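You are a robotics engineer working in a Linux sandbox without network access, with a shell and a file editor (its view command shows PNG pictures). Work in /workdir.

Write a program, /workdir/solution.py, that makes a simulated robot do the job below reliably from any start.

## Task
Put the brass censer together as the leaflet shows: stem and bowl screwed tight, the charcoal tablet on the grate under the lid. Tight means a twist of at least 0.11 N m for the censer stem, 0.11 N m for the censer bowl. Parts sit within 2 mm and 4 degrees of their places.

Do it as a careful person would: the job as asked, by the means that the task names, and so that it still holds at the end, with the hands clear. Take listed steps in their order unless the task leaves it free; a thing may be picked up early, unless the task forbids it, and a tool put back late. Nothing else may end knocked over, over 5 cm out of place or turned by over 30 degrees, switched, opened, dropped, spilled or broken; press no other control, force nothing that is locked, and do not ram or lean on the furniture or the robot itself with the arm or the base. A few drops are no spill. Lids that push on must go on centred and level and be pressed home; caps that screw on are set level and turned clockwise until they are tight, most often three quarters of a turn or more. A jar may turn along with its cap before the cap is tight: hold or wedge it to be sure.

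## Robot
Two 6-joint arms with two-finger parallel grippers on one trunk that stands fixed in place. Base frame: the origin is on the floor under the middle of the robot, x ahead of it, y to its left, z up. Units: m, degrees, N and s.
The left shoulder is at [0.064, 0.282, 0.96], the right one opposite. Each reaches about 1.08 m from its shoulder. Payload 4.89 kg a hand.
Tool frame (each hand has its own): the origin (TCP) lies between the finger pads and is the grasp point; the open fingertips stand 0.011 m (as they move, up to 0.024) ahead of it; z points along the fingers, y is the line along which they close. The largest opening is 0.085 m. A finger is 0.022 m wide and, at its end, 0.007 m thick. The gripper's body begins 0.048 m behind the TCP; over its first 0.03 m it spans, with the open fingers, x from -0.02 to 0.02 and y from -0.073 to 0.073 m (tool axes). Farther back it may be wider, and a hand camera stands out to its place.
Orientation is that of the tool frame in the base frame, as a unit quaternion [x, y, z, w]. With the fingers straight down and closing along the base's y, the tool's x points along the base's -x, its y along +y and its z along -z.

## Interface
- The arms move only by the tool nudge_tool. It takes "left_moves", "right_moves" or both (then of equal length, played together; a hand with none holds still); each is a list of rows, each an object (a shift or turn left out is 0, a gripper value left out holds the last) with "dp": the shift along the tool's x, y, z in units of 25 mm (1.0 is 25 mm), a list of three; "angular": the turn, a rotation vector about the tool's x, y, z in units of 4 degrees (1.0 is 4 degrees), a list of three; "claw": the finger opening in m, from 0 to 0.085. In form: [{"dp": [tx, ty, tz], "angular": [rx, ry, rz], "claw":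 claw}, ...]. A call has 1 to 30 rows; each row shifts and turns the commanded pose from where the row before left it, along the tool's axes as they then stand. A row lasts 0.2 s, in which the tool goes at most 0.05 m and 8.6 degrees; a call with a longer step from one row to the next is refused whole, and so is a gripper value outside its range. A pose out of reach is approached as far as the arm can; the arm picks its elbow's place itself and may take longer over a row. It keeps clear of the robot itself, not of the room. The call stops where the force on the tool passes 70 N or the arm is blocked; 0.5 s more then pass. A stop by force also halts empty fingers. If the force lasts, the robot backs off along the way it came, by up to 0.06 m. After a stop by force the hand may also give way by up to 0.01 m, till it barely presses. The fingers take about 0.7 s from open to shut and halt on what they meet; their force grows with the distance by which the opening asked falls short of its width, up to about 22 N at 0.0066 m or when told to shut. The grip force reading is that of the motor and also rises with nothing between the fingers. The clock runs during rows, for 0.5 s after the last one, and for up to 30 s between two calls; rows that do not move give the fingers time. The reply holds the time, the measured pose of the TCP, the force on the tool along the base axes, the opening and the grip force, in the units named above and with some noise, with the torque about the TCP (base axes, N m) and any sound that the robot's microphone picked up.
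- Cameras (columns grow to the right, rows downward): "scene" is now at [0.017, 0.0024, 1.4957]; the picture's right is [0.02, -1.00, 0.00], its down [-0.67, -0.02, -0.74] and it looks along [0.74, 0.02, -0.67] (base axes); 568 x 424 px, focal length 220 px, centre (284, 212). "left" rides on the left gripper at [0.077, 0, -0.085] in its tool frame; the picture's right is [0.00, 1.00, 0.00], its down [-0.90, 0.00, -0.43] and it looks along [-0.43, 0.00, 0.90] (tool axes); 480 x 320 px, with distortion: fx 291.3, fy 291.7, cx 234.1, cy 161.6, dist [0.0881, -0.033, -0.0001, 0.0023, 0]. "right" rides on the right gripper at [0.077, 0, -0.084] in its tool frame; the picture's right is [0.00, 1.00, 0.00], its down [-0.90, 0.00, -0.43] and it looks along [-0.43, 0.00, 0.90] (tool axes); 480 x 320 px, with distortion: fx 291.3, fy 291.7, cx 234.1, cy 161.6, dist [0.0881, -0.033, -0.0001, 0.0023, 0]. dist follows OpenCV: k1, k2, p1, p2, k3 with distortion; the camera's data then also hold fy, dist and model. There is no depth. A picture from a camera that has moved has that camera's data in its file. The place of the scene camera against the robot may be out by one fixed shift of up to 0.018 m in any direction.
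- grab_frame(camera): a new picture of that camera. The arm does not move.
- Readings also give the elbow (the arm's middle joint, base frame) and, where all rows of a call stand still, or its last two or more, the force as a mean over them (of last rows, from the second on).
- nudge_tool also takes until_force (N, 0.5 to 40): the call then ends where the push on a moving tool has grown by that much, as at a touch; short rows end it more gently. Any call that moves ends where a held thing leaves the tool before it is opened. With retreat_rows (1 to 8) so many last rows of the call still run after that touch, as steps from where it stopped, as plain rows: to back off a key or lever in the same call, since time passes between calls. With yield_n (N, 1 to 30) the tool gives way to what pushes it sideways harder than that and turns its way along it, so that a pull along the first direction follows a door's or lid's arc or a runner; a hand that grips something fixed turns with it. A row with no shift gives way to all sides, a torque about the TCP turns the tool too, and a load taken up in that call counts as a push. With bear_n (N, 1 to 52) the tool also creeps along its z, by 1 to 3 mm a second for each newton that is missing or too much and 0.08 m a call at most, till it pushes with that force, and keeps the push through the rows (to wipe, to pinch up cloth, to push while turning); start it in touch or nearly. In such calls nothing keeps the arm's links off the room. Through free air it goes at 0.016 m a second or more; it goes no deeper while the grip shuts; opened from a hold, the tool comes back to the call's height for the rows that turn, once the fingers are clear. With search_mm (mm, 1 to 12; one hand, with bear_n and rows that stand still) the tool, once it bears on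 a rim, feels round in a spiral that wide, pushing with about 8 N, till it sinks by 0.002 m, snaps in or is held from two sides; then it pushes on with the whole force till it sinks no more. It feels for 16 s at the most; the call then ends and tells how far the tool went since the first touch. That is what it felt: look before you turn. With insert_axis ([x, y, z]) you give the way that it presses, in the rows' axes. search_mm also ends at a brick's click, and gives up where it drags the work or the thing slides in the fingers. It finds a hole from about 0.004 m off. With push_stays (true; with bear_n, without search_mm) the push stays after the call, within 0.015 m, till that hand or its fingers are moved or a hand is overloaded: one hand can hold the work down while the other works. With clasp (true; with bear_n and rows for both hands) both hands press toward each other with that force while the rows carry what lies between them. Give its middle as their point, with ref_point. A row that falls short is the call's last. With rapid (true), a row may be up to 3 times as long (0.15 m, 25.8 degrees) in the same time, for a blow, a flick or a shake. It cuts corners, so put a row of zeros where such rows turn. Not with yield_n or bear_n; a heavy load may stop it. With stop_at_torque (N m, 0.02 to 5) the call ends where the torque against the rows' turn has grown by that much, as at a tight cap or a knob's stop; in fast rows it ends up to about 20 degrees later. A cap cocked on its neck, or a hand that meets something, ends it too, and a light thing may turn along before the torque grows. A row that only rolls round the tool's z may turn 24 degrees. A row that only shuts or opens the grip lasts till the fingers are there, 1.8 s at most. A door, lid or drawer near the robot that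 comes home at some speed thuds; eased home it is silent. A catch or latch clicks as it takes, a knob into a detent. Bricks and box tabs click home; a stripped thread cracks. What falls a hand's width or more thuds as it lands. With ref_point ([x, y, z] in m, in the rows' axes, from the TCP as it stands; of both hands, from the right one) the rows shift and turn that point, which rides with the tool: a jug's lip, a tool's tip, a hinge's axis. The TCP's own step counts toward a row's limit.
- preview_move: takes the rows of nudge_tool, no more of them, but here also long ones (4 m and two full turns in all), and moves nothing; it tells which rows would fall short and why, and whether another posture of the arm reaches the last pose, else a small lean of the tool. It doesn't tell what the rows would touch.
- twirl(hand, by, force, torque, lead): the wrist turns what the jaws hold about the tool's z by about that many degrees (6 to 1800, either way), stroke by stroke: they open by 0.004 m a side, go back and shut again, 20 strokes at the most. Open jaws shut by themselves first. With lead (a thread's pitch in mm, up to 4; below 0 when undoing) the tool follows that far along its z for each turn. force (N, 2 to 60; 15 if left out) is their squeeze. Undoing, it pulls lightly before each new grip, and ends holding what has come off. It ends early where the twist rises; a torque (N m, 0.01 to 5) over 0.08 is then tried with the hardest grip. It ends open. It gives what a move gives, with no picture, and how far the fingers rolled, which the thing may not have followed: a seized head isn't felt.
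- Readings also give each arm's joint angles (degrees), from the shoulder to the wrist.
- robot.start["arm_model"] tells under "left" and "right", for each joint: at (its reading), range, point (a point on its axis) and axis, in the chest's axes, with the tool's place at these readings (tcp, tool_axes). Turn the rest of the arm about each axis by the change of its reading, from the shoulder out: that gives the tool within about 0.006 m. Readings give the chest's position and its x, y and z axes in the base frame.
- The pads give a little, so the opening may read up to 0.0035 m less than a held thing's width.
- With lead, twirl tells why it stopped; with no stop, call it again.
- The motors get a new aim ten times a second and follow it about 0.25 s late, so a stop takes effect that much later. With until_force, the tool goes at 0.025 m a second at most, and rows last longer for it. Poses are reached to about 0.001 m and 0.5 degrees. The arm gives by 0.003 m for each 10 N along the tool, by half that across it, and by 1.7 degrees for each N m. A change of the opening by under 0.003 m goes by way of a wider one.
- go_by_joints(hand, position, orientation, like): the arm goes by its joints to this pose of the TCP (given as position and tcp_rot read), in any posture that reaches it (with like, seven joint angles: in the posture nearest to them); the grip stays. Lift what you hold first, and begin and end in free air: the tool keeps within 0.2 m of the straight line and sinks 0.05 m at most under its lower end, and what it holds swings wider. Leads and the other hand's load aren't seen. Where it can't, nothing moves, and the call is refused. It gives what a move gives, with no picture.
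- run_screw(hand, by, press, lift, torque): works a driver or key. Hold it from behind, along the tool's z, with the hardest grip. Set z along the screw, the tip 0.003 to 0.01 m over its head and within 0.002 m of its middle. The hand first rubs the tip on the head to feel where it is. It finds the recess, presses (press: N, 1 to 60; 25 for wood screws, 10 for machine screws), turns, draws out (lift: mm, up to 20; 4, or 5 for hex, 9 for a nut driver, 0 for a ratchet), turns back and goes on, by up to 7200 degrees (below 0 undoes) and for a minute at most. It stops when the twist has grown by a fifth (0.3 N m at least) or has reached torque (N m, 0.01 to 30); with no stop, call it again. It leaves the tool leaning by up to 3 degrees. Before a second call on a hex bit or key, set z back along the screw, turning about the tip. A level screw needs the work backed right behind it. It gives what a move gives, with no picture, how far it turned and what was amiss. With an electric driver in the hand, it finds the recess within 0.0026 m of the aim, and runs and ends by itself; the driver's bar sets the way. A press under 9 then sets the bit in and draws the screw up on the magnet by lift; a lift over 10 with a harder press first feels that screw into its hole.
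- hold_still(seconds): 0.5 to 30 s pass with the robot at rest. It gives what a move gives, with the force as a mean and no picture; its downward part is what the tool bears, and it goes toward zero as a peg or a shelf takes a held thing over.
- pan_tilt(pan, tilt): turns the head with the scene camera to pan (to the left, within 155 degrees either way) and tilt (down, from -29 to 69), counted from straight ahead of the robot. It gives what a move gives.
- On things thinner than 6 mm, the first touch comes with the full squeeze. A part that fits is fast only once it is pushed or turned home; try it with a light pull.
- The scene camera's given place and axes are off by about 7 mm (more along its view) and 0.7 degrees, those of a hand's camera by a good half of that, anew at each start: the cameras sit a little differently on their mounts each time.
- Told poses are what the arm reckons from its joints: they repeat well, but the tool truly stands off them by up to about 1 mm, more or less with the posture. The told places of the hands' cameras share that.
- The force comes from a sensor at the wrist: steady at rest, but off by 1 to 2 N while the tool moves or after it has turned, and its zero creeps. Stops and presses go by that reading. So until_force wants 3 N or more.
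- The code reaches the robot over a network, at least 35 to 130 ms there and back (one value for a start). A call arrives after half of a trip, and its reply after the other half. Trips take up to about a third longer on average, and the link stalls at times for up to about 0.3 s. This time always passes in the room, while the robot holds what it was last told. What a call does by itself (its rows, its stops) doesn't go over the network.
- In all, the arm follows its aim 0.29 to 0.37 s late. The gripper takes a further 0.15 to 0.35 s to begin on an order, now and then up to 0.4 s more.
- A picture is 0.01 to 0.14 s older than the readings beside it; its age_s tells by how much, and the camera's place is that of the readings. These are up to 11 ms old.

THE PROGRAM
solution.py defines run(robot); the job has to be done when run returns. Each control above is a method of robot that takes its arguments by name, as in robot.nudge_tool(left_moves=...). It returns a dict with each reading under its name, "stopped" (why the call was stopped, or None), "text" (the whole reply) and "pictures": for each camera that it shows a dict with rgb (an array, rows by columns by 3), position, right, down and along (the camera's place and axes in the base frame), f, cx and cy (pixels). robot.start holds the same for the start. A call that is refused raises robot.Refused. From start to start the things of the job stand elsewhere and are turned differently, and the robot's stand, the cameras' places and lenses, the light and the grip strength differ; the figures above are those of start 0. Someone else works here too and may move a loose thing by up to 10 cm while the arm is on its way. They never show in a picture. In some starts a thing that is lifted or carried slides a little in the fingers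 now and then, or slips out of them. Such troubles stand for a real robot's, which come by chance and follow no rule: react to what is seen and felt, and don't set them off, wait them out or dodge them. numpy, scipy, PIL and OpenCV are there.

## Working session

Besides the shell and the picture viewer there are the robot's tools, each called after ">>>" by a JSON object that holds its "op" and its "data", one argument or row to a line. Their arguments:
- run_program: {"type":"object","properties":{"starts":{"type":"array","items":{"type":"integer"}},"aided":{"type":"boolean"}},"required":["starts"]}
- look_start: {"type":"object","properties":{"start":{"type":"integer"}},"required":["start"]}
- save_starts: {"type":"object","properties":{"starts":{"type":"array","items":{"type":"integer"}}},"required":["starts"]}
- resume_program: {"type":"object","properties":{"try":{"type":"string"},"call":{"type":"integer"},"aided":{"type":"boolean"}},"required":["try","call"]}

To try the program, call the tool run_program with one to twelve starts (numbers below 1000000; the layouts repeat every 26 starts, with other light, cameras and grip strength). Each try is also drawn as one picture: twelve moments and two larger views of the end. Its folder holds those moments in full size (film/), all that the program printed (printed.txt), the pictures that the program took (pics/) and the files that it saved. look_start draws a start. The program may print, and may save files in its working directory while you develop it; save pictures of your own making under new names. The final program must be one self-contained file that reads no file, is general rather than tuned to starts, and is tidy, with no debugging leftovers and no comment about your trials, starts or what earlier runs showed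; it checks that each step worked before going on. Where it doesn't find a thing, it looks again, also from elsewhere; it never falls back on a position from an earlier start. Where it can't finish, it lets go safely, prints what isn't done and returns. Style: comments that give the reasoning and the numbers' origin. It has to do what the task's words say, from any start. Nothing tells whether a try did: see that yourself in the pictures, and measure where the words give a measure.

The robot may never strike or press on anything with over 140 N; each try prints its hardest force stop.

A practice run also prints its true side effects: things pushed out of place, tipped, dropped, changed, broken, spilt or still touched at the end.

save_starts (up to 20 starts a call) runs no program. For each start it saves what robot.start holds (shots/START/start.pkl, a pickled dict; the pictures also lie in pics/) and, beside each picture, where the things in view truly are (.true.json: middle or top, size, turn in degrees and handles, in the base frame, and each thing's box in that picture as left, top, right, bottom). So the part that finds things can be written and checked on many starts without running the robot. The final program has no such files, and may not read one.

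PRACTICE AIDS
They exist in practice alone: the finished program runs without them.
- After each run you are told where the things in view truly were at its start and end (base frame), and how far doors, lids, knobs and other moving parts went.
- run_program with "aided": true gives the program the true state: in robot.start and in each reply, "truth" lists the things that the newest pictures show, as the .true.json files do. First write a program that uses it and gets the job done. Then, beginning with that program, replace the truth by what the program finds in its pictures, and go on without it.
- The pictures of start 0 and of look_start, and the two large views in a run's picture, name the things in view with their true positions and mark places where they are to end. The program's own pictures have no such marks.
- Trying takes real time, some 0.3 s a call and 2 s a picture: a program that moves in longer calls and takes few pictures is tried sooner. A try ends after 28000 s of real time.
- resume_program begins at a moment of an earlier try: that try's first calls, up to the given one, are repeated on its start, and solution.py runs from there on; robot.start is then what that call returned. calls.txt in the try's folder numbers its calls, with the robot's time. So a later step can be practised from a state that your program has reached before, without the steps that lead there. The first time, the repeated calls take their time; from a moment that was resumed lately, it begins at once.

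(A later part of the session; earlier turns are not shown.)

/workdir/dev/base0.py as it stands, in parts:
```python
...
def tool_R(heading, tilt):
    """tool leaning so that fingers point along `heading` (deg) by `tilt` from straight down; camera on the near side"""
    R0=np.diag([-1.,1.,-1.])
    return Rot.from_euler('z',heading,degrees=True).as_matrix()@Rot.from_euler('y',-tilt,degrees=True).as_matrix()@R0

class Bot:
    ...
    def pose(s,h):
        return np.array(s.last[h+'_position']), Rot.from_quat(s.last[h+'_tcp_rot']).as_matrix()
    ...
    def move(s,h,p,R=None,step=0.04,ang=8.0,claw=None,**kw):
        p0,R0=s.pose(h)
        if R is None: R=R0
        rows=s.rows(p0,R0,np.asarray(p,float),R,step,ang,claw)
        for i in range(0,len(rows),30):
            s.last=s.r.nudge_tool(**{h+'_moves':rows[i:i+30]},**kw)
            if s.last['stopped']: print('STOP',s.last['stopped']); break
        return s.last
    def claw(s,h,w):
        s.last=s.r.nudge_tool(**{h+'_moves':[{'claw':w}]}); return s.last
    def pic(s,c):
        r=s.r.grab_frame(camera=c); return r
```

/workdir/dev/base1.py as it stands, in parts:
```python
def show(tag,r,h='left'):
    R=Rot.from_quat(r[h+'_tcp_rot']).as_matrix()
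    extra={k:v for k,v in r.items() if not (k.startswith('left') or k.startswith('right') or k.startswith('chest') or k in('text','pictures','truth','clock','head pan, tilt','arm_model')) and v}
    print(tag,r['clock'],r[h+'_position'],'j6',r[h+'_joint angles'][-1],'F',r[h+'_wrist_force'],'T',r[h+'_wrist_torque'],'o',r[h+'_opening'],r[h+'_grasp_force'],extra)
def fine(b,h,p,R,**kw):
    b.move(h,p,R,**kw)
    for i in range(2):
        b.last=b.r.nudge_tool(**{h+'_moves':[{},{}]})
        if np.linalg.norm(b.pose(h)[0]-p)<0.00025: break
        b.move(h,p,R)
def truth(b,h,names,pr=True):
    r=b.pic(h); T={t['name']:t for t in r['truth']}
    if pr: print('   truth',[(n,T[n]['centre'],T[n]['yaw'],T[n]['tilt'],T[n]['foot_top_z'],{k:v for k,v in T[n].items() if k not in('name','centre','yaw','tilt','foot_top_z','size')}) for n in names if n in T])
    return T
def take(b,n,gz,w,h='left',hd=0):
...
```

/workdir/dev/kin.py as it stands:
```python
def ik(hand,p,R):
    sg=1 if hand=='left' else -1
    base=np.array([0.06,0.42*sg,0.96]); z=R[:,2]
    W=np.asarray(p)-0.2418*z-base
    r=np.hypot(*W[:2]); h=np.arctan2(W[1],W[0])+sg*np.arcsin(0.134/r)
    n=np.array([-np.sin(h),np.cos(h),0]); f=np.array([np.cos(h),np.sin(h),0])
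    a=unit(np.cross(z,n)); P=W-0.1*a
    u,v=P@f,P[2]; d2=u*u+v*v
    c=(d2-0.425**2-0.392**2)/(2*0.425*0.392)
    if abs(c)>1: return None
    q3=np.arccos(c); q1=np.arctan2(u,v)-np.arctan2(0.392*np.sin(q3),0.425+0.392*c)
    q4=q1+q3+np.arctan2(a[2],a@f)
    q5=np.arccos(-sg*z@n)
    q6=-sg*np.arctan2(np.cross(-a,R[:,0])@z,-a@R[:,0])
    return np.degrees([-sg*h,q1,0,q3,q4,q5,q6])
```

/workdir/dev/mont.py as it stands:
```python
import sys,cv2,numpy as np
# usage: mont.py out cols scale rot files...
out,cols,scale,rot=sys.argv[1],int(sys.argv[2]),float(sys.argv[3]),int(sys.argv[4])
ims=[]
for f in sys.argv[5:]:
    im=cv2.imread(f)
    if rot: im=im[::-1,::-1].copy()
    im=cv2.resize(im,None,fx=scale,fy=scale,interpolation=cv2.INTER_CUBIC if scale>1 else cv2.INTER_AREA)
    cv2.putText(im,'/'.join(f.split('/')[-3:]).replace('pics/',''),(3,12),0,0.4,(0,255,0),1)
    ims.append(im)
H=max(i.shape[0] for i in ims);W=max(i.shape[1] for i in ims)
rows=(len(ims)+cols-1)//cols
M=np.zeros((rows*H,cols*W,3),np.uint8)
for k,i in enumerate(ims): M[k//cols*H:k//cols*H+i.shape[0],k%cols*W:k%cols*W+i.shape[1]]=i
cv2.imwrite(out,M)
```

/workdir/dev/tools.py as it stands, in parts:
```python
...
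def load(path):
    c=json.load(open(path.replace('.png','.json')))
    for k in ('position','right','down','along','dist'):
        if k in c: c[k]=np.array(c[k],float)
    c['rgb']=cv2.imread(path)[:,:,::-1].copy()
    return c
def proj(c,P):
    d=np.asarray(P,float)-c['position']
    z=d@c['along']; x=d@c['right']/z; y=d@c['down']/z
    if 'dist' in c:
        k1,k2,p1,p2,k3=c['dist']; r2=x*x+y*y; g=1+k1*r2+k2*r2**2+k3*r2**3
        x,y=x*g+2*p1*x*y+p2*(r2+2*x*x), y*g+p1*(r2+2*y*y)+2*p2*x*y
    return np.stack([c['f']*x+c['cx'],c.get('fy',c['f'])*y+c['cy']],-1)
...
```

```bash
cd /workdir; cat runs/009_start17/printed.txt | cut -c1-230 | head -20
```

```text
ease 205.5 [0.7036, -0.0978, 0.7934] j6 -160.3 F [0.2, 1.5, -1.5] T [-0.31, 0.03, -0.01] o 0.0232 30.9 {}
open 206.8 [0.7036, -0.0978, 0.7934] j6 -160.3 F [0.4, 1.9, -1.3] T [-0.28, 0.03, -0.02] o 0.0341 0.0 {}
free 211.3 [0.7038, -0.0983, 0.7904] j6 139.7 F [-1.4, -9.5, 6.8] T [1.37, -0.02, 0.12] o 0.0341 0.1 {}
shut 212.8 [0.7038, -0.0983, 0.7904] j6 139.7 F [-1.4, -9.1, 6.9] T [1.33, -0.01, 0.13] o 0.0232 30.8 {}
push 214.9 [0.704, -0.0985, 0.7903] j6 139.7 F [-3.3, -8.3, 16.3] T [1.43, 0.04, 0.13] o 0.0232 30.8 {}
 turn 217.4 [0.7042, -0.0988, 0.7903] j6 131.7 F [-2.2, -10.7, 15.1] T [1.39, -0.04, 0.15] o 0.0232 31.0 {}
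 turn 219.9 [0.7044, -0.0991, 0.7903] j6 123.6 F [-1.4, -9.5, 15.3] T [1.19, -0.04, 0.13] o 0.0232 30.5 {}
 turn 222.4 [0.7044, -0.0994, 0.7903] j6 115.7 F [-3.6, -9.5, 14.9] T [1.21, 0.05, 0.15] o 0.0232 31.2 {}
 turn 224.9 [0.7044, -0.0995, 0.7903] j6 107.7 F [-0.7, -10.3, 14.4] T [1.27, 0.2, 0.13] o 0.0232 30.6 {}
   truth [('censer foot', [0.705, -0.099, 0.752], 150.0, 0, [0.74, 0.765], {}), ('censer stem', [0.705, -0.099, 0.779], -168.0, 0, [0.758, 0.8], {})]
push 227.1 [0.7045, -0.0995, 0.7902] j6 107.7 F [-2.1, -8.6, 21.5] T [1.3, 0.1, 0.12] o 0.0232 31.0 {}
 turn 229.6 [0.7049, -0.0996, 0.7901] j6 99.9 F [-2.2, -7.7, 21.0] T [1.08, 0.02, 0.12] o 0.0232 31.1 {}
 turn 232.1 [0.7053, -0.0996, 0.7903] j6 91.7 F [-2.4, -6.7, 21.4] T [1.1, 0.0, 0.13] o 0.0232 30.5 {}
 turn 234.6 [0.7052, -0.0994, 0.7902] j6 83.7 F [-1.2, -7.4, 20.6] T [1.11, -0.11, 0.12] o 0.0232 30.6 {}
 turn 237.1 [0.7055, -0.0997, 0.7902] j6 75.9 F [-1.8, -6.6, 20.7] T [0.93, 0.03, 0.12] o 0.0232 30.9 {}
   truth [('censer foot', [0.706, -0.099, 0.752], 132.0, 0, [0.74, 0.765], {}), ('censer stem', [0.706, -0.099, 0.779], 160.0, 0, [0.758, 0.8], {})]
push 239.3 [0.7056, -0.0998, 0.79] j6 75.9 F [-1.8, -5.8, 27.4] T [0.98, 0.02, 0.1] o 0.0232 30.9 {}
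 turn 241.8 [0.7056, -0.0997, 0.7882] j6 67.6 F [-0.9, -6.8, 23.8] T [1.04, 0.04, 0.12] o 0.0232 30.5 {}
 turn 244.3 [0.7055, -0.0995, 0.7859] j6 59.6 F [-0.3, -6.8, 20.1] T [1.01, -0.07, 0.13] o 0.0232 30.7 {}
 turn 246.8 [0.7056, -0.0992, 0.785] j6 51.5 F [-1.0, -5.8, 18.8] T [0.85, 0.05, 0.1] o 0.0236 30.8 {}
```

```bash
cd /workdir; cat > dev/e7.py <<'EOF'
def run(robot):
    b=Bot(robot)
    S=np.array([0.74,0.2,0.93])
    Rr=tool_R(70,90)@Rot.from_euler('z',90,degrees=True).as_matrix()
    al=Rr@np.array([-0.43,0,0.9])
    pr=S+[0,0,0.09]-al*0.36-Rr@np.array([0.077,0,-0.085])
    hd=np.degrees(np.arctan2(al[1],al[0])); print(hd,pr,ik('right',pr,Rr))
    b.move('right',pr,Rr)
    for a,w in ((hd-90,0.06),(hd,0.06),(hd,0.024),(hd,0.085)):
        fine(b,'left',S,tool_R(a,0),claw=w); b.claw('left',w); show('l',b.last)
        b.pic('right')
    b.move('left',[0.45,0.5,1.05],tool_R(0,0))
    b.move('right',[0.5,-0.3,1.05],tool_R(0,0))
    R=tool_R(45,70)@Rot.from_euler('z',180,degrees=True).as_matrix()
    for like in ([20,0,0,120,10,-70,0],):
        try:
            r=robot.go_by_joints(hand='right',position=[0.58,-0.12,1.0],orientation=list(Rot.from_matrix(R).as_quat()),like=like); print(r['text'])
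        except robot.Refused as e: print('refused',e)
    b.pic('scene')
EOF
cat dev/base0.py dev/kin.py dev/base1.py dev/e7.py > solution.py
```

```text
(no output)
```

>>> {"op": "run_program", "data": {
  "starts": [17],
  "aided": true
}}

```text
start 17: the program ran to its end; ended at 41 s after 33 calls; force stops 0; side effects: none; picture: runs/010_start17/film.png
truly, at the start (base frame, m): censer foot middle [0.704, -0.098, 0.752], turned -164.0 degrees; censer grate middle [0.829, 0.142, 0.75], turned -126.0 degrees; charcoal tablet middle [0.732, 0.113, 0.747], turned 57.0 degrees; pierced lid middle [0.833, -0.026, 0.767], turned 27.0 degrees; censer stem middle [0.63, 0.106, 0.761], turned 134.0 degrees; censer bowl middle [0.746, 0.038, 0.758], turned 4.0 degrees; long tape strip middle [0.705, 0.555, 0.827], its own corners [[0.706, 0.571, 0.845], [0.69, 0.562, 0.845], [0.703, 0.54, 0.809], [0.719, 0.549, 0.809]], 69% lying open; tape holder middle [0.736, 0.501, 0.791], turned -150.0 degrees
truly, at the end (base frame, m): censer foot middle [0.704, -0.098, 0.752], turned -164.0 degrees; censer grate middle [0.829, 0.142, 0.75], turned -126.0 degrees; charcoal tablet middle [0.732, 0.113, 0.747], turned 57.0 degrees; pierced lid middle [0.833, -0.026, 0.767], turned 27.0 degrees; censer stem middle [0.63, 0.106, 0.761], turned 134.0 degrees; censer bowl middle [0.746, 0.038, 0.758], turned 4.0 degrees; long tape strip middle [0.705, 0.555, 0.827], its own corners [[0.706, 0.571, 0.845], [0.69, 0.562, 0.845], [0.703, 0.54, 0.809], [0.719, 0.549, 0.809]], 69% lying open; tape holder middle [0.736, 0.501, 0.791], turned -150.0 degrees
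44.46256560936368 [0.5851491  0.00202263 1.02      ] [  7.67119139  42.98435861   0.         110.54519364 243.52955225
  27.67119139  90.        ]
l 9.9 [0.7403, 0.2005, 0.9296] j6 -38.8 F [-0.4, 3.0, -2.2] T [-0.44, -0.1, -0.02] o 0.0605 0.0 {}
l 18.0 [0.7405, 0.1994, 0.9307] j6 51.7 F [-0.7, -2.1, 1.6] T [0.31, -0.05, 0.03] o 0.0605 0.1 {}
l 24.6 [0.7403, 0.1994, 0.9306] j6 51.3 F [-0.7, -1.8, 1.6] T [0.27, -0.05, 0.03] o 0.0245 0.1 {}
l 31.1 [0.7394, 0.1992, 0.9301] j6 51.5 F [-0.5, -2.2, 1.6] T [0.32, -0.02, 0.03] o 0.0853 0.1 {}
clock: 41.1
left_position: [0.4493, 0.4991, 1.0502]
left_tcp_rot: [-0.001, 1.0, -0.002, -0.002]
left_wrist_force: [-0.7, 0.6, -0.3]
left_wrist_torque: [-0.09, -0.09, 0.0]
left_opening: 0.0853
left_grasp_force: 0.1
left_joint angles: [-31.2, -14.9, 0.0, 116.4, 101.2, 89.9, -31.2]
left_elbow: [-0.0299, 0.3571, 1.371]
right_position: [0.5804, -0.1205, 0.9998]
right_tcp_rot: [0.756, 0.315, 0.529, -0.22]
right_wrist_force: [-4.6, -1.7, 1.2]
right_wrist_torque: [0.01, -0.04, -0.36]
right_opening: 0.0853
right_grasp_force: 0.0
right_joint angles: [0.7, 10.0, 0.0, 111.8, 4.8, -48.7, -18.6]
right_elbow: [0.1341, -0.4119, 1.3788]
chest position: [-0.0, 0.0001, 0.9599]
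chest axes: [[1.0, 0.0, -0.0001], [0.0, 1.0, 0.0], [0.0001, 0.0, 1.0]]
head pan, tilt: [-3.3, 46.8]
```

```bash
cd /workdir; cat > /tmp/g.py <<'EOF'
import sys,glob; sys.path.insert(0,'dev')
from tools import *
ims=[]
for f in sorted(glob.glob('runs/010_start17/pics/*_right.png'))[1:]:
    c=load(f); base=np.array([.74,.2,.93]); S=2; zr=(-40,300); xr=120
    f=base-c['position']; f[2]=0; f/=np.linalg.norm(f); rt=np.array([f[1],-f[0],0])
    X,Z=np.meshgrid(np.arange(-xr*S,xr*S)/S,np.arange(zr[1]*S,zr[0]*S,-1)/S)
    P=base+X[...,None]*rt/1000+Z[...,None]*np.array([0,0,1.])/1000
    uv=proj(c,P).astype(np.float32)
    im=cv2.remap(c['rgb'][:,:,::-1].copy(),uv[...,0],uv[...,1],cv2.INTER_CUBIC)
    im=(255*(im/255.)**0.6).astype(np.uint8)
    for x in range(-100,101,20):
        for z in range(-20,zr[1],20): cv2.circle(im,((x+xr)*S,(zr[1]-z)*S),1,(0,255,0) if x and z else (0,0,255),-1)
    for z in range(0,zr[1],20): cv2.putText(im,str(z),(0,(zr[1]-z)*S+4),0,0.4,(255,0,0))
    ims.append(im)
cv2.imwrite('pics/m.png',np.hstack(ims))
EOF
python3 /tmp/g.py
```

```text
(no output)
```

View /workdir/pics/m.png

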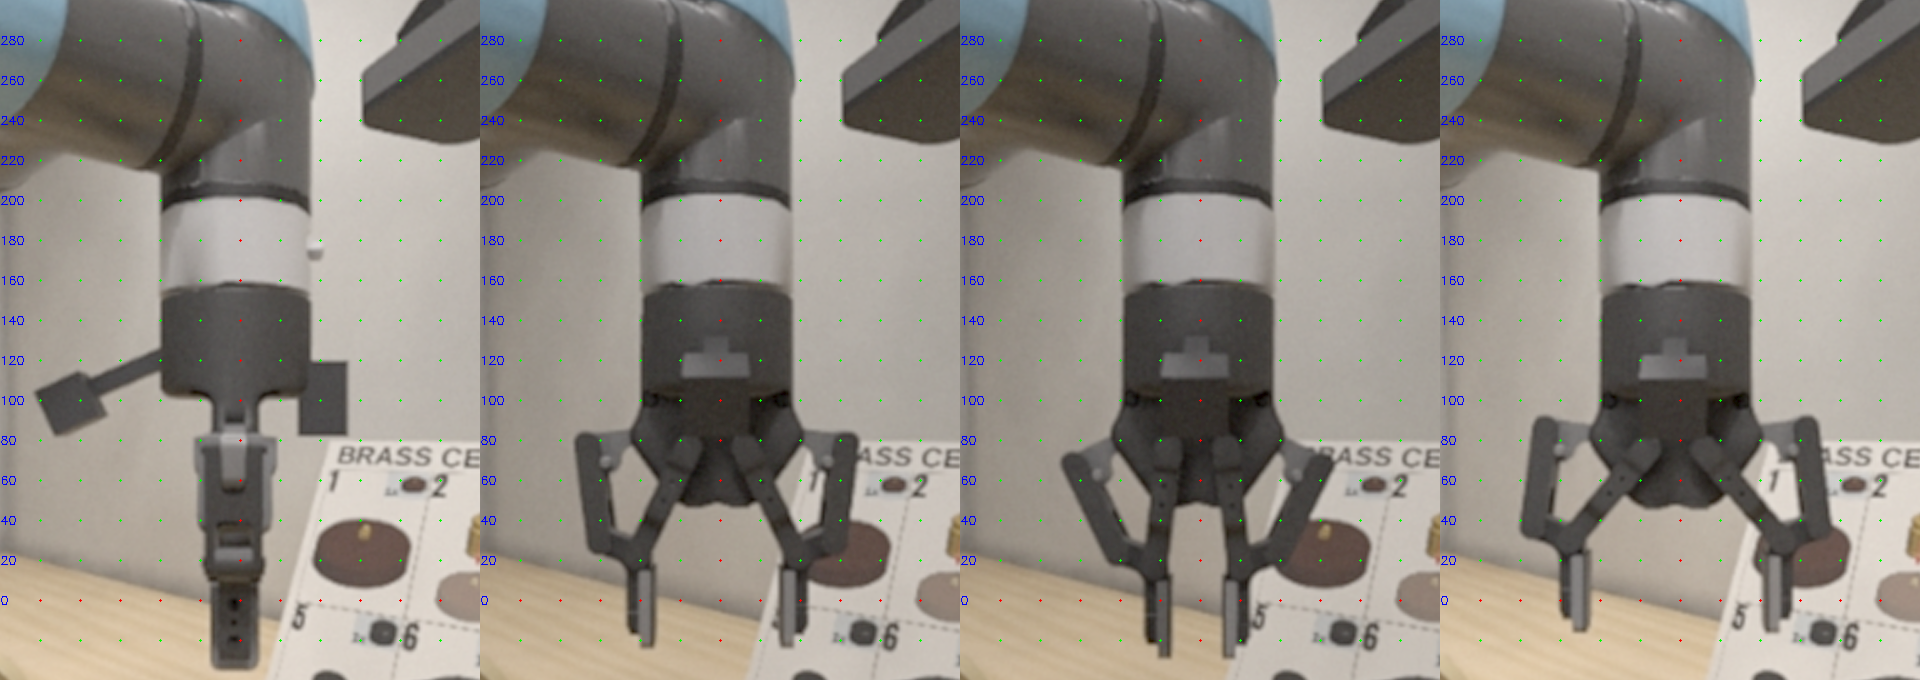

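```bash
cd /workdir; python3 dev/mont.py pics/m.png 5 0.68 0 $(for i in $(seq 1 25); do echo shots/$i/pics/000_scene.png; done)
```

```text
(no output)
```

View /workdir/pics/m.png

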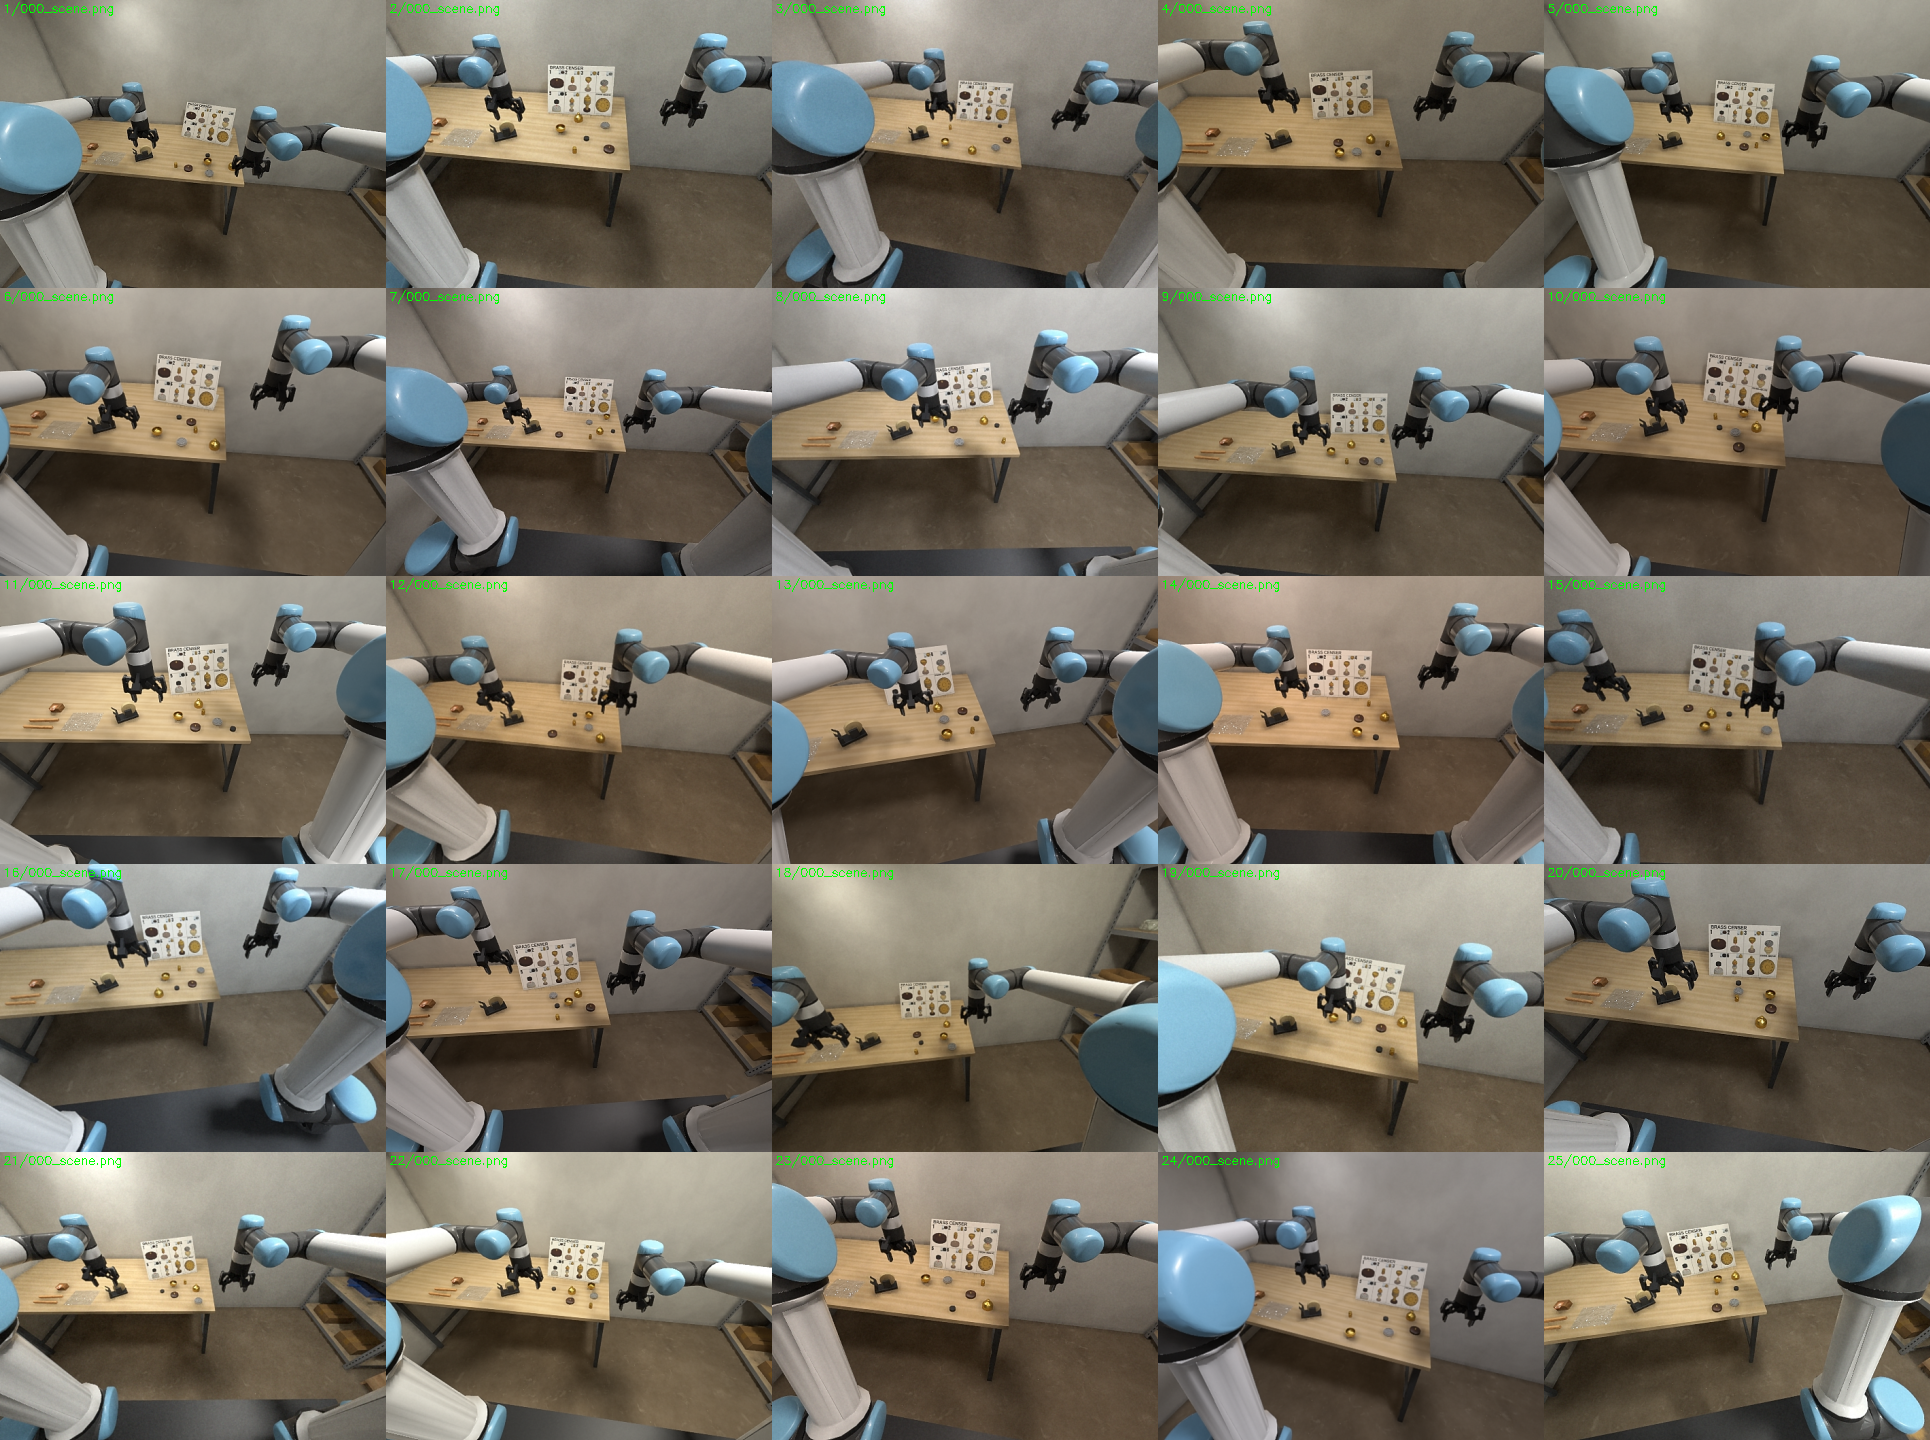

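```bash
cd /workdir; cat > dev/e8.py <<'EOF'
def dz(mm,n=1,ang=0): return [{'dp':[0,0,mm/25/n],'angular':[0,0,ang/4/n]}]*n
def run(robot):
    b=Bot(robot); b.T={t['name']:t for t in robot.start['truth']}
    N=['censer foot','censer stem']
    def go(rows,**k):
        b.last=robot.nudge_tool(left_moves=rows,**k); return b.last
    b.move('right',[0.45,-0.5,1.05])
    take(b,'censer foot',0.024,0.085)
    F=np.array([0.625,-0.06])
    b.move('left',b.pose('left')[0]+[0,0,0.03]); b.move('left',[*F,0.794]); fine(b,'left',[*F,0.7635],tool_R(0,0),step=0.01)
    b.claw('left',0.085); b.move('left',[*F,0.92])
    R=tool_R(10,70); hp=np.array([*F,0.7595])-0.008*np.array([np.cos(.1745),np.sin(.1745),0])
    print(ik('right',hp,R))
    b.move('right',hp+[-0.07,0,0.12],R); b.pic('right'); show('r',b.last,'right')
    fine(b,'right',hp+[-0.06,0,0.005],R,step=0.02); show('r',b.last,'right')
    fine(b,'right',hp,R,step=0.01); show('r',b.last,'right'); print(b.last['right_joint angles'])
    show('hold',b.claw('right',0),'right')
    truth(b,'left',N); b.pic('scene');b.pic('right')
    take(b,'censer stem',0.030,0.05,hd=20)
    b.move('left',b.pose('left')[0]+[0,0,0.09])
    R=tool_R(110,0)
    fine(b,'left',[*F,0.86],R); truth(b,'left',N)
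    fine(b,'left',[*F,0.74+0.025+0.030+0.004],R,step=0.015); truth(b,'left',N)
    show('above',b.last)
    show('down',go(dz(9.5,10)+[{}]*3))
    show('turn',go(dz(0.8)+dz(0,20,300)+[{}]*3)); truth(b,'left',N)
    for k in range(3):
        go(dz(-2)); b.claw('left',0.034); show('free',go(dz(0,15,-300)+[{}]*3)); b.claw('left',0)
        show('push',go(dz(2.8)+[{}]*3))
        show('turn',go(dz(0,20,300)+[{}]*3)); truth(b,'left',N)
    go(dz(-2)); b.claw('left',0.034); show('free',go(dz(0,15,-300)+[{}]*3))
    b.pic('scene')
EOF
cat dev/base0.py dev/kin.py dev/base1.py dev/e8.py > solution.py
```

```text
(no output)
```

>>> {"op": "run_program", "data": {
  "starts": [17],
  "aided": true
}}

```text
start 17: the program ran to its end; ended at 158 s after 107 calls; force stops 0; side effects: censer foot is still touched; picture: runs/011_start17/film.png
truly, at the start (base frame, m): censer foot middle [0.704, -0.098, 0.752], turned -164.0 degrees; censer grate middle [0.829, 0.142, 0.75], turned -126.0 degrees; charcoal tablet middle [0.732, 0.113, 0.747], turned 57.0 degrees; pierced lid middle [0.833, -0.026, 0.767], turned 27.0 degrees; censer stem middle [0.63, 0.106, 0.761], turned 134.0 degrees; censer bowl middle [0.746, 0.038, 0.758], turned 4.0 degrees; long tape strip middle [0.705, 0.555, 0.827], its own corners [[0.706, 0.571, 0.845], [0.69, 0.562, 0.845], [0.703, 0.54, 0.809], [0.719, 0.549, 0.809]], 69% lying open; tape holder middle [0.736, 0.501, 0.791], turned -150.0 degrees
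truly, at the end (base frame, m): censer foot middle [0.626, -0.06, 0.752], turned -164.0 degrees; censer grate middle [0.829, 0.142, 0.75], turned -126.0 degrees; charcoal tablet middle [0.732, 0.113, 0.747], turned 57.0 degrees; censer stem middle [0.626, -0.06, 0.78], turned 104.0 degrees; censer bowl middle [0.746, 0.038, 0.758], turned 4.0 degrees
 0.106, 0.761], 134.0, 0, [0.74, 0.782], {})]
grip 73.1 [0.6307, 0.1054, 0.7701] j6 127.2 F [-1.3, -4.2, 4.2] T [0.62, -0.07, 0.08] o 0.0232 30.3 {}
grip 83.5 [0.6297, 0.1067, 0.7697] j6 36.8 F [-0.6, -0.6, 1.5] T [0.09, -0.06, 0.02] o 0.0232 30.9 {}
   truth [('censer foot', [0.626, -0.06, 0.753], -165.0, 0, [0.74, 0.765], {}), ('censer stem', [0.625, -0.06, 0.851], -135.0, 0, [0.83, 0.873], {})]
   truth [('censer foot', [0.626, -0.06, 0.753], -165.0, 0, [0.74, 0.765], {}), ('censer stem', [0.625, -0.06, 0.79], -136.0, 0, [0.769, 0.811], {})]
above 96.9 [0.6247, -0.0602, 0.7985] j6 139.9 F [-1.2, -4.4, 2.5] T [0.64, -0.06, 0.07] o 0.0232 30.2 {}
down 100.2 [0.6249, -0.0599, 0.7917] j6 139.9 F [1.5, -5.2, 6.4] T [0.71, -0.11, 0.07] o 0.0232 30.8 {}
turn 105.7 [0.6251, -0.0601, 0.7908] j6 -159.8 F [3.7, 6.1, -2.6] T [-0.96, -0.03, -0.06] o 0.0232 30.5 {}
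   truth [('censer foot', [0.625, -0.06, 0.753], -165.0, 0, [0.74, 0.765], {}), ('censer stem', [0.625, -0.06, 0.782], -76.0, 0, [0.761, 0.803], {})]
free 112.3 [0.6245, -0.06, 0.791] j6 139.7 F [-1.5, -4.2, 3.4] T [0.63, -0.12, 0.06] o 0.0341 0.0 {}
push 115.1 [0.6249, -0.0599, 0.7911] j6 139.7 F [1.4, -4.0, 8.1] T [0.72, -0.17, 0.07] o 0.0236 31.1 {}
turn 120.5 [0.6249, -0.0601, 0.7903] j6 -160.2 F [1.5, 7.3, 0.3] T [-0.91, 0.0, -0.06] o 0.0236 31.2 {}
   truth [('censer foot', [0.625, -0.06, 0.752], -165.0, 0, [0.74, 0.765], {}), ('censer stem', [0.625, -0.06, 0.781], -16.0, 0, [0.76, 0.802], {})]
free 127.7 [0.6245, -0.0601, 0.7902] j6 139.6 F [-1.5, -4.9, 3.4] T [0.74, -0.13, 0.06] o 0.0335 0.0 {}
push 130.5 [0.6252, -0.0599, 0.7903] j6 139.6 F [-0.7, -3.3, 9.6] T [0.74, 0.02, 0.06] o 0.0232 30.1 {}
turn 135.8 [0.6246, -0.06, 0.7894] j6 -160.2 F [2.0, 5.5, 0.0] T [-0.96, 0.13, -0.06] o 0.0232 31.0 {}
   truth [('censer foot', [0.626, -0.06, 0.752], -165.0, 0, [0.74, 0.765], {}), ('censer stem', [0.626, -0.06, 0.781], 44.0, 0, [0.76, 0.802], {})]
free 142.4 [0.6242, -0.0599, 0.7897] j6 140.1 F [-1.0, -4.0, 3.2] T [0.59, -0.06, 0.07] o 0.0335 0.0 {}
push 145.4 [0.6248, -0.0598, 0.7898] j6 140.1 F [-1.6, -3.1, 9.7] T [0.73, -0.13, 0.08] o 0.0232 31.0 {}
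turn 150.7 [0.6244, -0.0601, 0.789] j6 -160.2 F [2.0, 7.9, 0.1] T [-0.94, 0.09, -0.05] o 0.0232 30.9 {}
   truth [('censer foot', [0.625, -0.06, 0.752], -165.0, 0, [0.74, 0.765], {}), ('censer stem', [0.625, -0.06, 0.78], 104.0, 0, [0.759, 0.801], {})]
free 157.9 [0.6244, -0.0598, 0.7884] j6 139.9 F [-0.8, -4.7, 3.3] T [0.69, -0.03, 0.06] o 0.0341 0.0 {}
```

```bash
cd /workdir; head -12 runs/011_start17/printed.txt | cut -c1-220; cat > dev/e9.py <<'EOF'
def dz(mm,n=1,ang=0): return [{'dp':[0,0,mm/25/n],'angular':[0,0,ang/4/n]}]*n
def run(robot):
    b=Bot(robot)
    N=['censer foot','censer stem']
    def go(rows,**k):
        b.last=robot.nudge_tool(left_moves=rows,**k); return b.last
    b.claw('left',0); show('push',go(dz(2)+[{}]*3))
    show('turn',go(dz(0,12,180)+[{}]*3)); truth(b,'left',N)
    go(dz(-1.5)); b.claw('left',0.034); show('free',go(dz(0,9,-180)+[{}]*3));b.claw('left',0); show('push',go(dz(1)+[{}]*3))
    for i in range(24):
        r=go(dz(0,4,10)); show('turn',r); show('     R',r,'right')
        if i%2:
            show('still',go([{}]*5)); truth(b,'left',N)
    show('open',b.claw('left',0.034));show('still',go([{}]*5)); truth(b,'left',N)
EOF
cat dev/base0.py dev/kin.py dev/base1.py dev/e9.py > solution.py;  python3 dev/mont.py pics/m.png 4 0.85 0 $(ls runs/011_start17/pics/*.png | tail -n +6 | head -9) $(ls runs/011_start17/pics/*.png | tail -n 2)
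```

```text
   truth [('censer foot', [0.704, -0.098, 0.752], -164.0, 0, [0.74, 0.765], {})]
   truth [('censer foot', [0.704, -0.098, 0.752], -164.0, 0, [0.74, 0.765], {})]
grip 20.0 [0.7046, -0.0978, 0.7637] j6 119.4 F [-0.9, -4.1, 2.9] T [0.62, -0.06, 0.06] o 0.0589 31.0 {}
grip 27.9 [0.7042, -0.0982, 0.764] j6 29.5 F [-0.1, 0.3, -0.2] T [-0.03, -0.02, 0.0] o 0.0589 30.5 {}
[ 26.8740599   64.91827452   0.         111.98919987 246.08336278
 105.82878443   5.92293601]
r 41.7 [0.5465, -0.062, 0.8796] j6 7.6 F [-4.1, -0.1, 2.4] T [-0.03, 0.16, -0.02] o 0.0853 0.0 {}
r 47.7 [0.5567, -0.062, 0.764] j6 7.3 F [-4.4, 0.2, 1.1] T [-0.02, 0.0, -0.07] o 0.0853 0.1 {}
r 53.8 [0.6172, -0.061, 0.759] j6 6.2 F [-4.6, -0.3, 1.4] T [0.0, 0.01, -0.02] o 0.0853 0.1 {}
[26.9, 64.9, 0.0, 112.0, 246.0, 105.6, 6.2]
hold 56.0 [0.6172, -0.061, 0.759] j6 6.1 F [-4.5, -0.3, 1.5] T [0.02, 0.05, 0.02] o 0.0589 30.7 {}
   truth [('censer foot', [0.626, -0.06, 0.753], -165.0, 0, [0.74, 0.765], {}), ('censer stem', [0.63, 0.106, 0.761], 134.0, 0, [0.74, 0.782], {})]
```

View /workdir/pics/m.png

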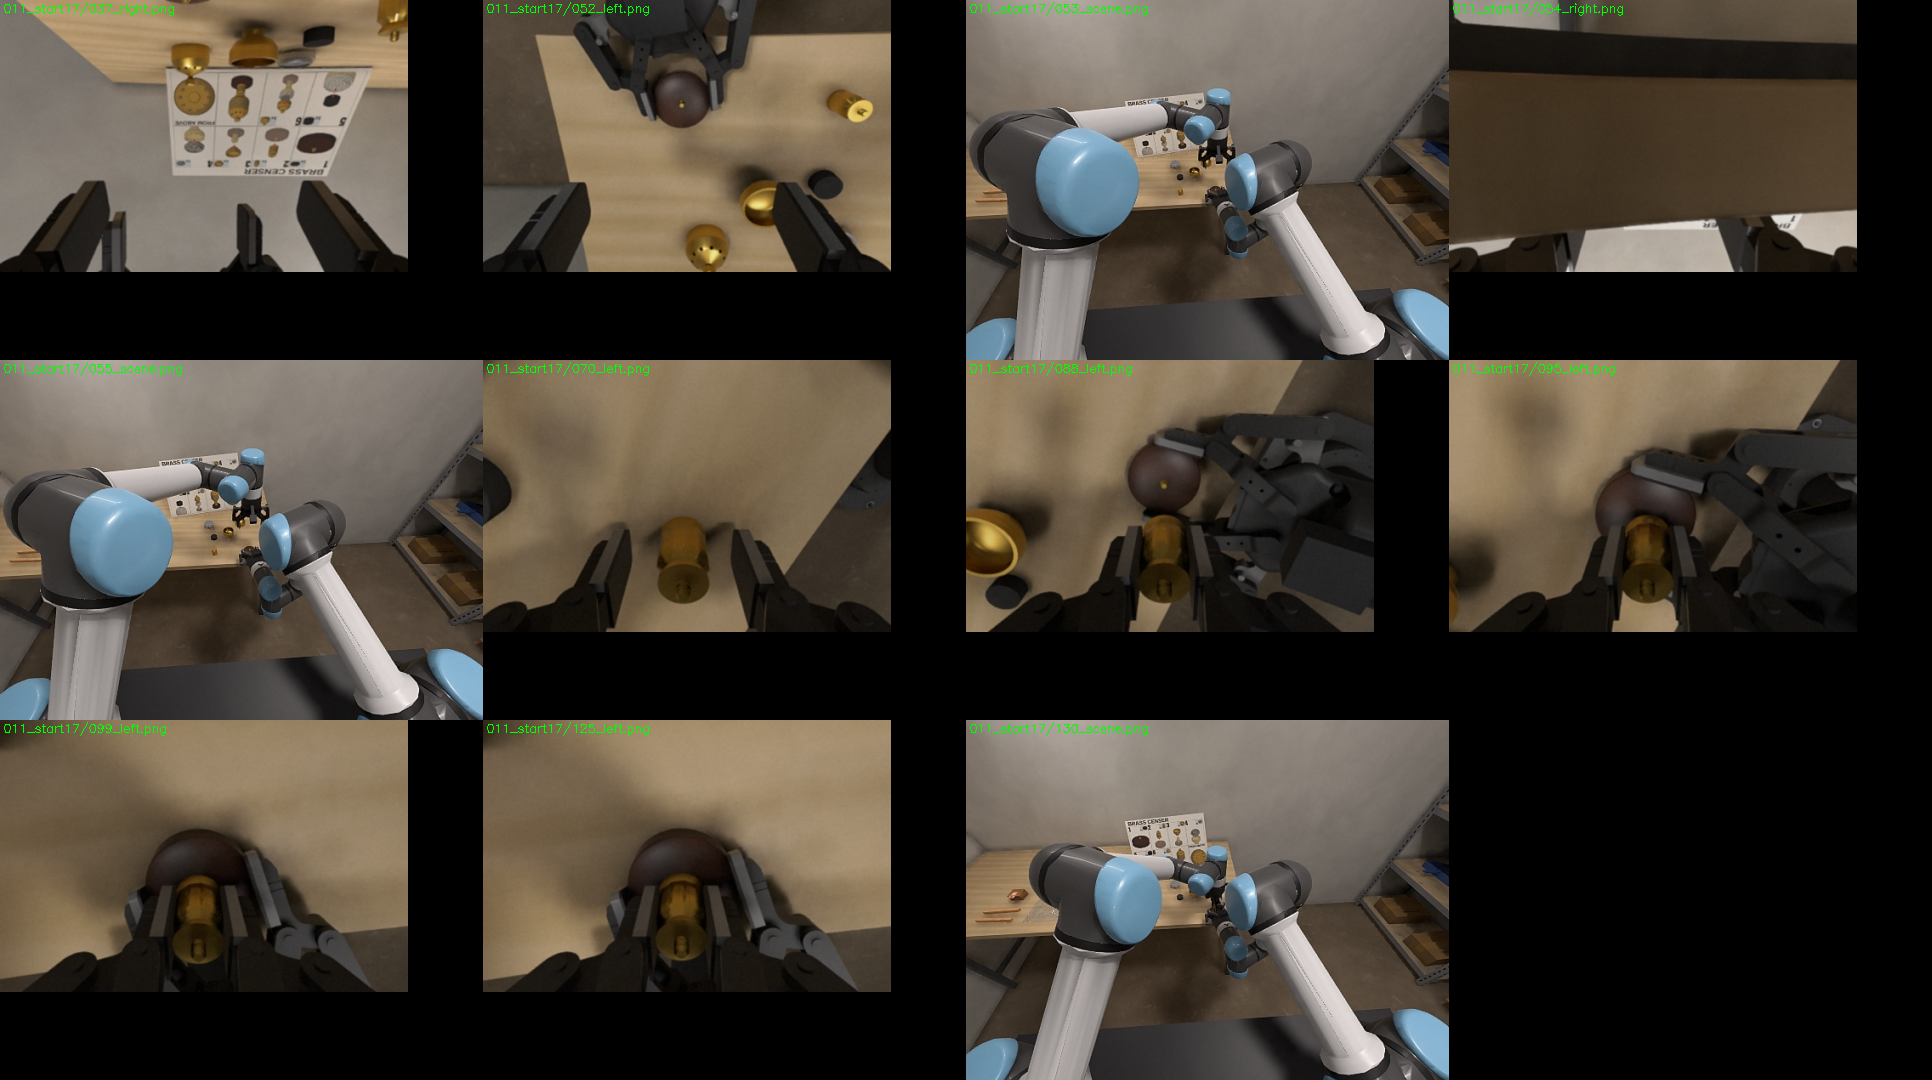

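>>> {"op": "resume_program", "data": {
  "try": "runs/011_start17",
  "call": 106,
  "aided": true
}}

```text
start 17: the program ran to its end; ended at 234 s after 60 calls; force stops 0; side effects: censer foot is still touched; picture: runs/012_start17/film.png
truly, at the start (base frame, m): censer foot middle [0.704, -0.098, 0.752], turned -164.0 degrees; censer grate middle [0.829, 0.142, 0.75], turned -126.0 degrees; charcoal tablet middle [0.732, 0.113, 0.747], turned 57.0 degrees; pierced lid middle [0.833, -0.026, 0.767], turned 27.0 degrees; censer stem middle [0.63, 0.106, 0.761], turned 134.0 degrees; censer bowl middle [0.746, 0.038, 0.758], turned 4.0 degrees; long tape strip middle [0.705, 0.555, 0.827], its own corners [[0.706, 0.571, 0.845], [0.69, 0.562, 0.845], [0.703, 0.54, 0.809], [0.719, 0.549, 0.809]], 69% lying open; tape holder middle [0.736, 0.501, 0.791], turned -150.0 degrees
truly, at the end (base frame, m): censer foot middle [0.626, -0.061, 0.753], turned -165.0 degrees; censer grate middle [0.829, 0.142, 0.75], turned -126.0 degrees; charcoal tablet middle [0.732, 0.113, 0.747], turned 57.0 degrees; censer stem middle [0.626, -0.06, 0.779], turned -136.0 degrees; censer bowl middle [0.746, 0.038, 0.758], turned 4.0 degrees
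0.061, 0.753], -165.0, 0, [0.74, 0.765], {}), ('censer stem', [0.626, -0.061, 0.779], -137.0, 0, [0.758, 0.8], {})]
turn 218.0 [0.6248, -0.0597, 0.7873] j6 -49.4 F [1.9, 5.8, -2.8] T [-0.65, -0.05, 0.26] o 0.0232 30.7 {}
     R 218.0 [0.6167, -0.0614, 0.7593] j6 6.5 F [-5.6, -1.3, 0.9] T [0.06, -0.02, -0.33] o 0.0589 30.9 {}
turn 219.5 [0.6252, -0.0594, 0.7872] j6 -59.4 F [1.5, 5.6, -3.1] T [-0.75, -0.06, 0.19] o 0.0236 31.0 {}
     R 219.5 [0.6168, -0.0612, 0.7593] j6 6.4 F [-5.9, 0.0, 1.4] T [-0.01, 0.04, -0.33] o 0.0589 30.5 {}
still 221.2 [0.6253, -0.0594, 0.7872] j6 -59.4 F [1.7, 5.4, -3.3] T [-0.75, -0.06, 0.14] o 0.0236 30.6 {}
   truth [('censer foot', [0.625, -0.061, 0.753], -165.0, 0, [0.74, 0.765], {}), ('censer stem', [0.625, -0.061, 0.779], -137.0, 0, [0.758, 0.8], {})]
turn 222.8 [0.6248, -0.0599, 0.7873] j6 -69.9 F [3.2, 5.5, -3.6] T [-0.72, -0.14, 0.11] o 0.0232 30.7 {}
     R 222.8 [0.6164, -0.0612, 0.7594] j6 6.3 F [-7.4, -0.8, 0.9] T [0.02, -0.04, -0.17] o 0.0589 29.9 {}
turn 224.3 [0.6253, -0.0599, 0.7873] j6 -79.9 F [2.4, 4.8, -4.3] T [-0.75, -0.05, 0.07] o 0.0232 30.7 {}
     R 224.3 [0.6168, -0.0611, 0.7594] j6 6.3 F [-6.2, 0.4, 0.9] T [0.02, 0.02, -0.17] o 0.0589 30.6 {}
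still 226.0 [0.625, -0.0599, 0.7873] j6 -79.9 F [3.4, 4.8, -4.3] T [-0.75, -0.12, 0.04] o 0.0232 30.9 {}
   truth [('censer foot', [0.625, -0.06, 0.753], -165.0, 0, [0.74, 0.765], {}), ('censer stem', [0.625, -0.06, 0.779], -136.0, 0, [0.758, 0.8], {})]
turn 227.6 [0.6254, -0.0596, 0.7873] j6 -89.6 F [4.0, 6.4, -3.8] T [-0.97, -0.21, 0.37] o 0.0229 31.0 {}
     R 227.6 [0.6163, -0.0616, 0.7594] j6 6.6 F [-8.4, 0.2, 0.9] T [0.02, 0.0, -0.49] o 0.0589 30.4 {}
turn 229.2 [0.625, -0.0602, 0.7873] j6 -99.7 F [2.0, 5.4, -4.0] T [-0.99, -0.14, 0.18] o 0.0232 30.9 {}
     R 229.2 [0.6167, -0.061, 0.7595] j6 6.5 F [-6.7, 1.0, 0.8] T [0.08, -0.02, -0.31] o 0.0589 30.8 {}
still 230.9 [0.6252, -0.0602, 0.7873] j6 -99.6 F [2.1, 5.3, -4.0] T [-1.01, -0.17, 0.21] o 0.0232 31.0 {}
   truth [('censer foot', [0.625, -0.06, 0.753], -165.0, 0, [0.74, 0.765], {}), ('censer stem', [0.625, -0.06, 0.779], -137.0, 0, [0.758, 0.8], {})]
open 232.3 [0.6242, -0.0595, 0.7871] j6 -100.1 F [1.1, 6.2, -3.9] T [-0.91, 0.04, -0.06] o 0.0335 0.1 {}
still 234.0 [0.6242, -0.0595, 0.7872] j6 -100.1 F [0.9, 6.4, -4.0] T [-0.93, 0.01, -0.07] o 0.0335 0.1 {}
   truth [('censer foot', [0.626, -0.061, 0.753], -165.0, 0, [0.74, 0.765], {}), ('censer stem', [0.626, -0.06, 0.779], -136.0, 0, [0.758, 0.8], {})]
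```

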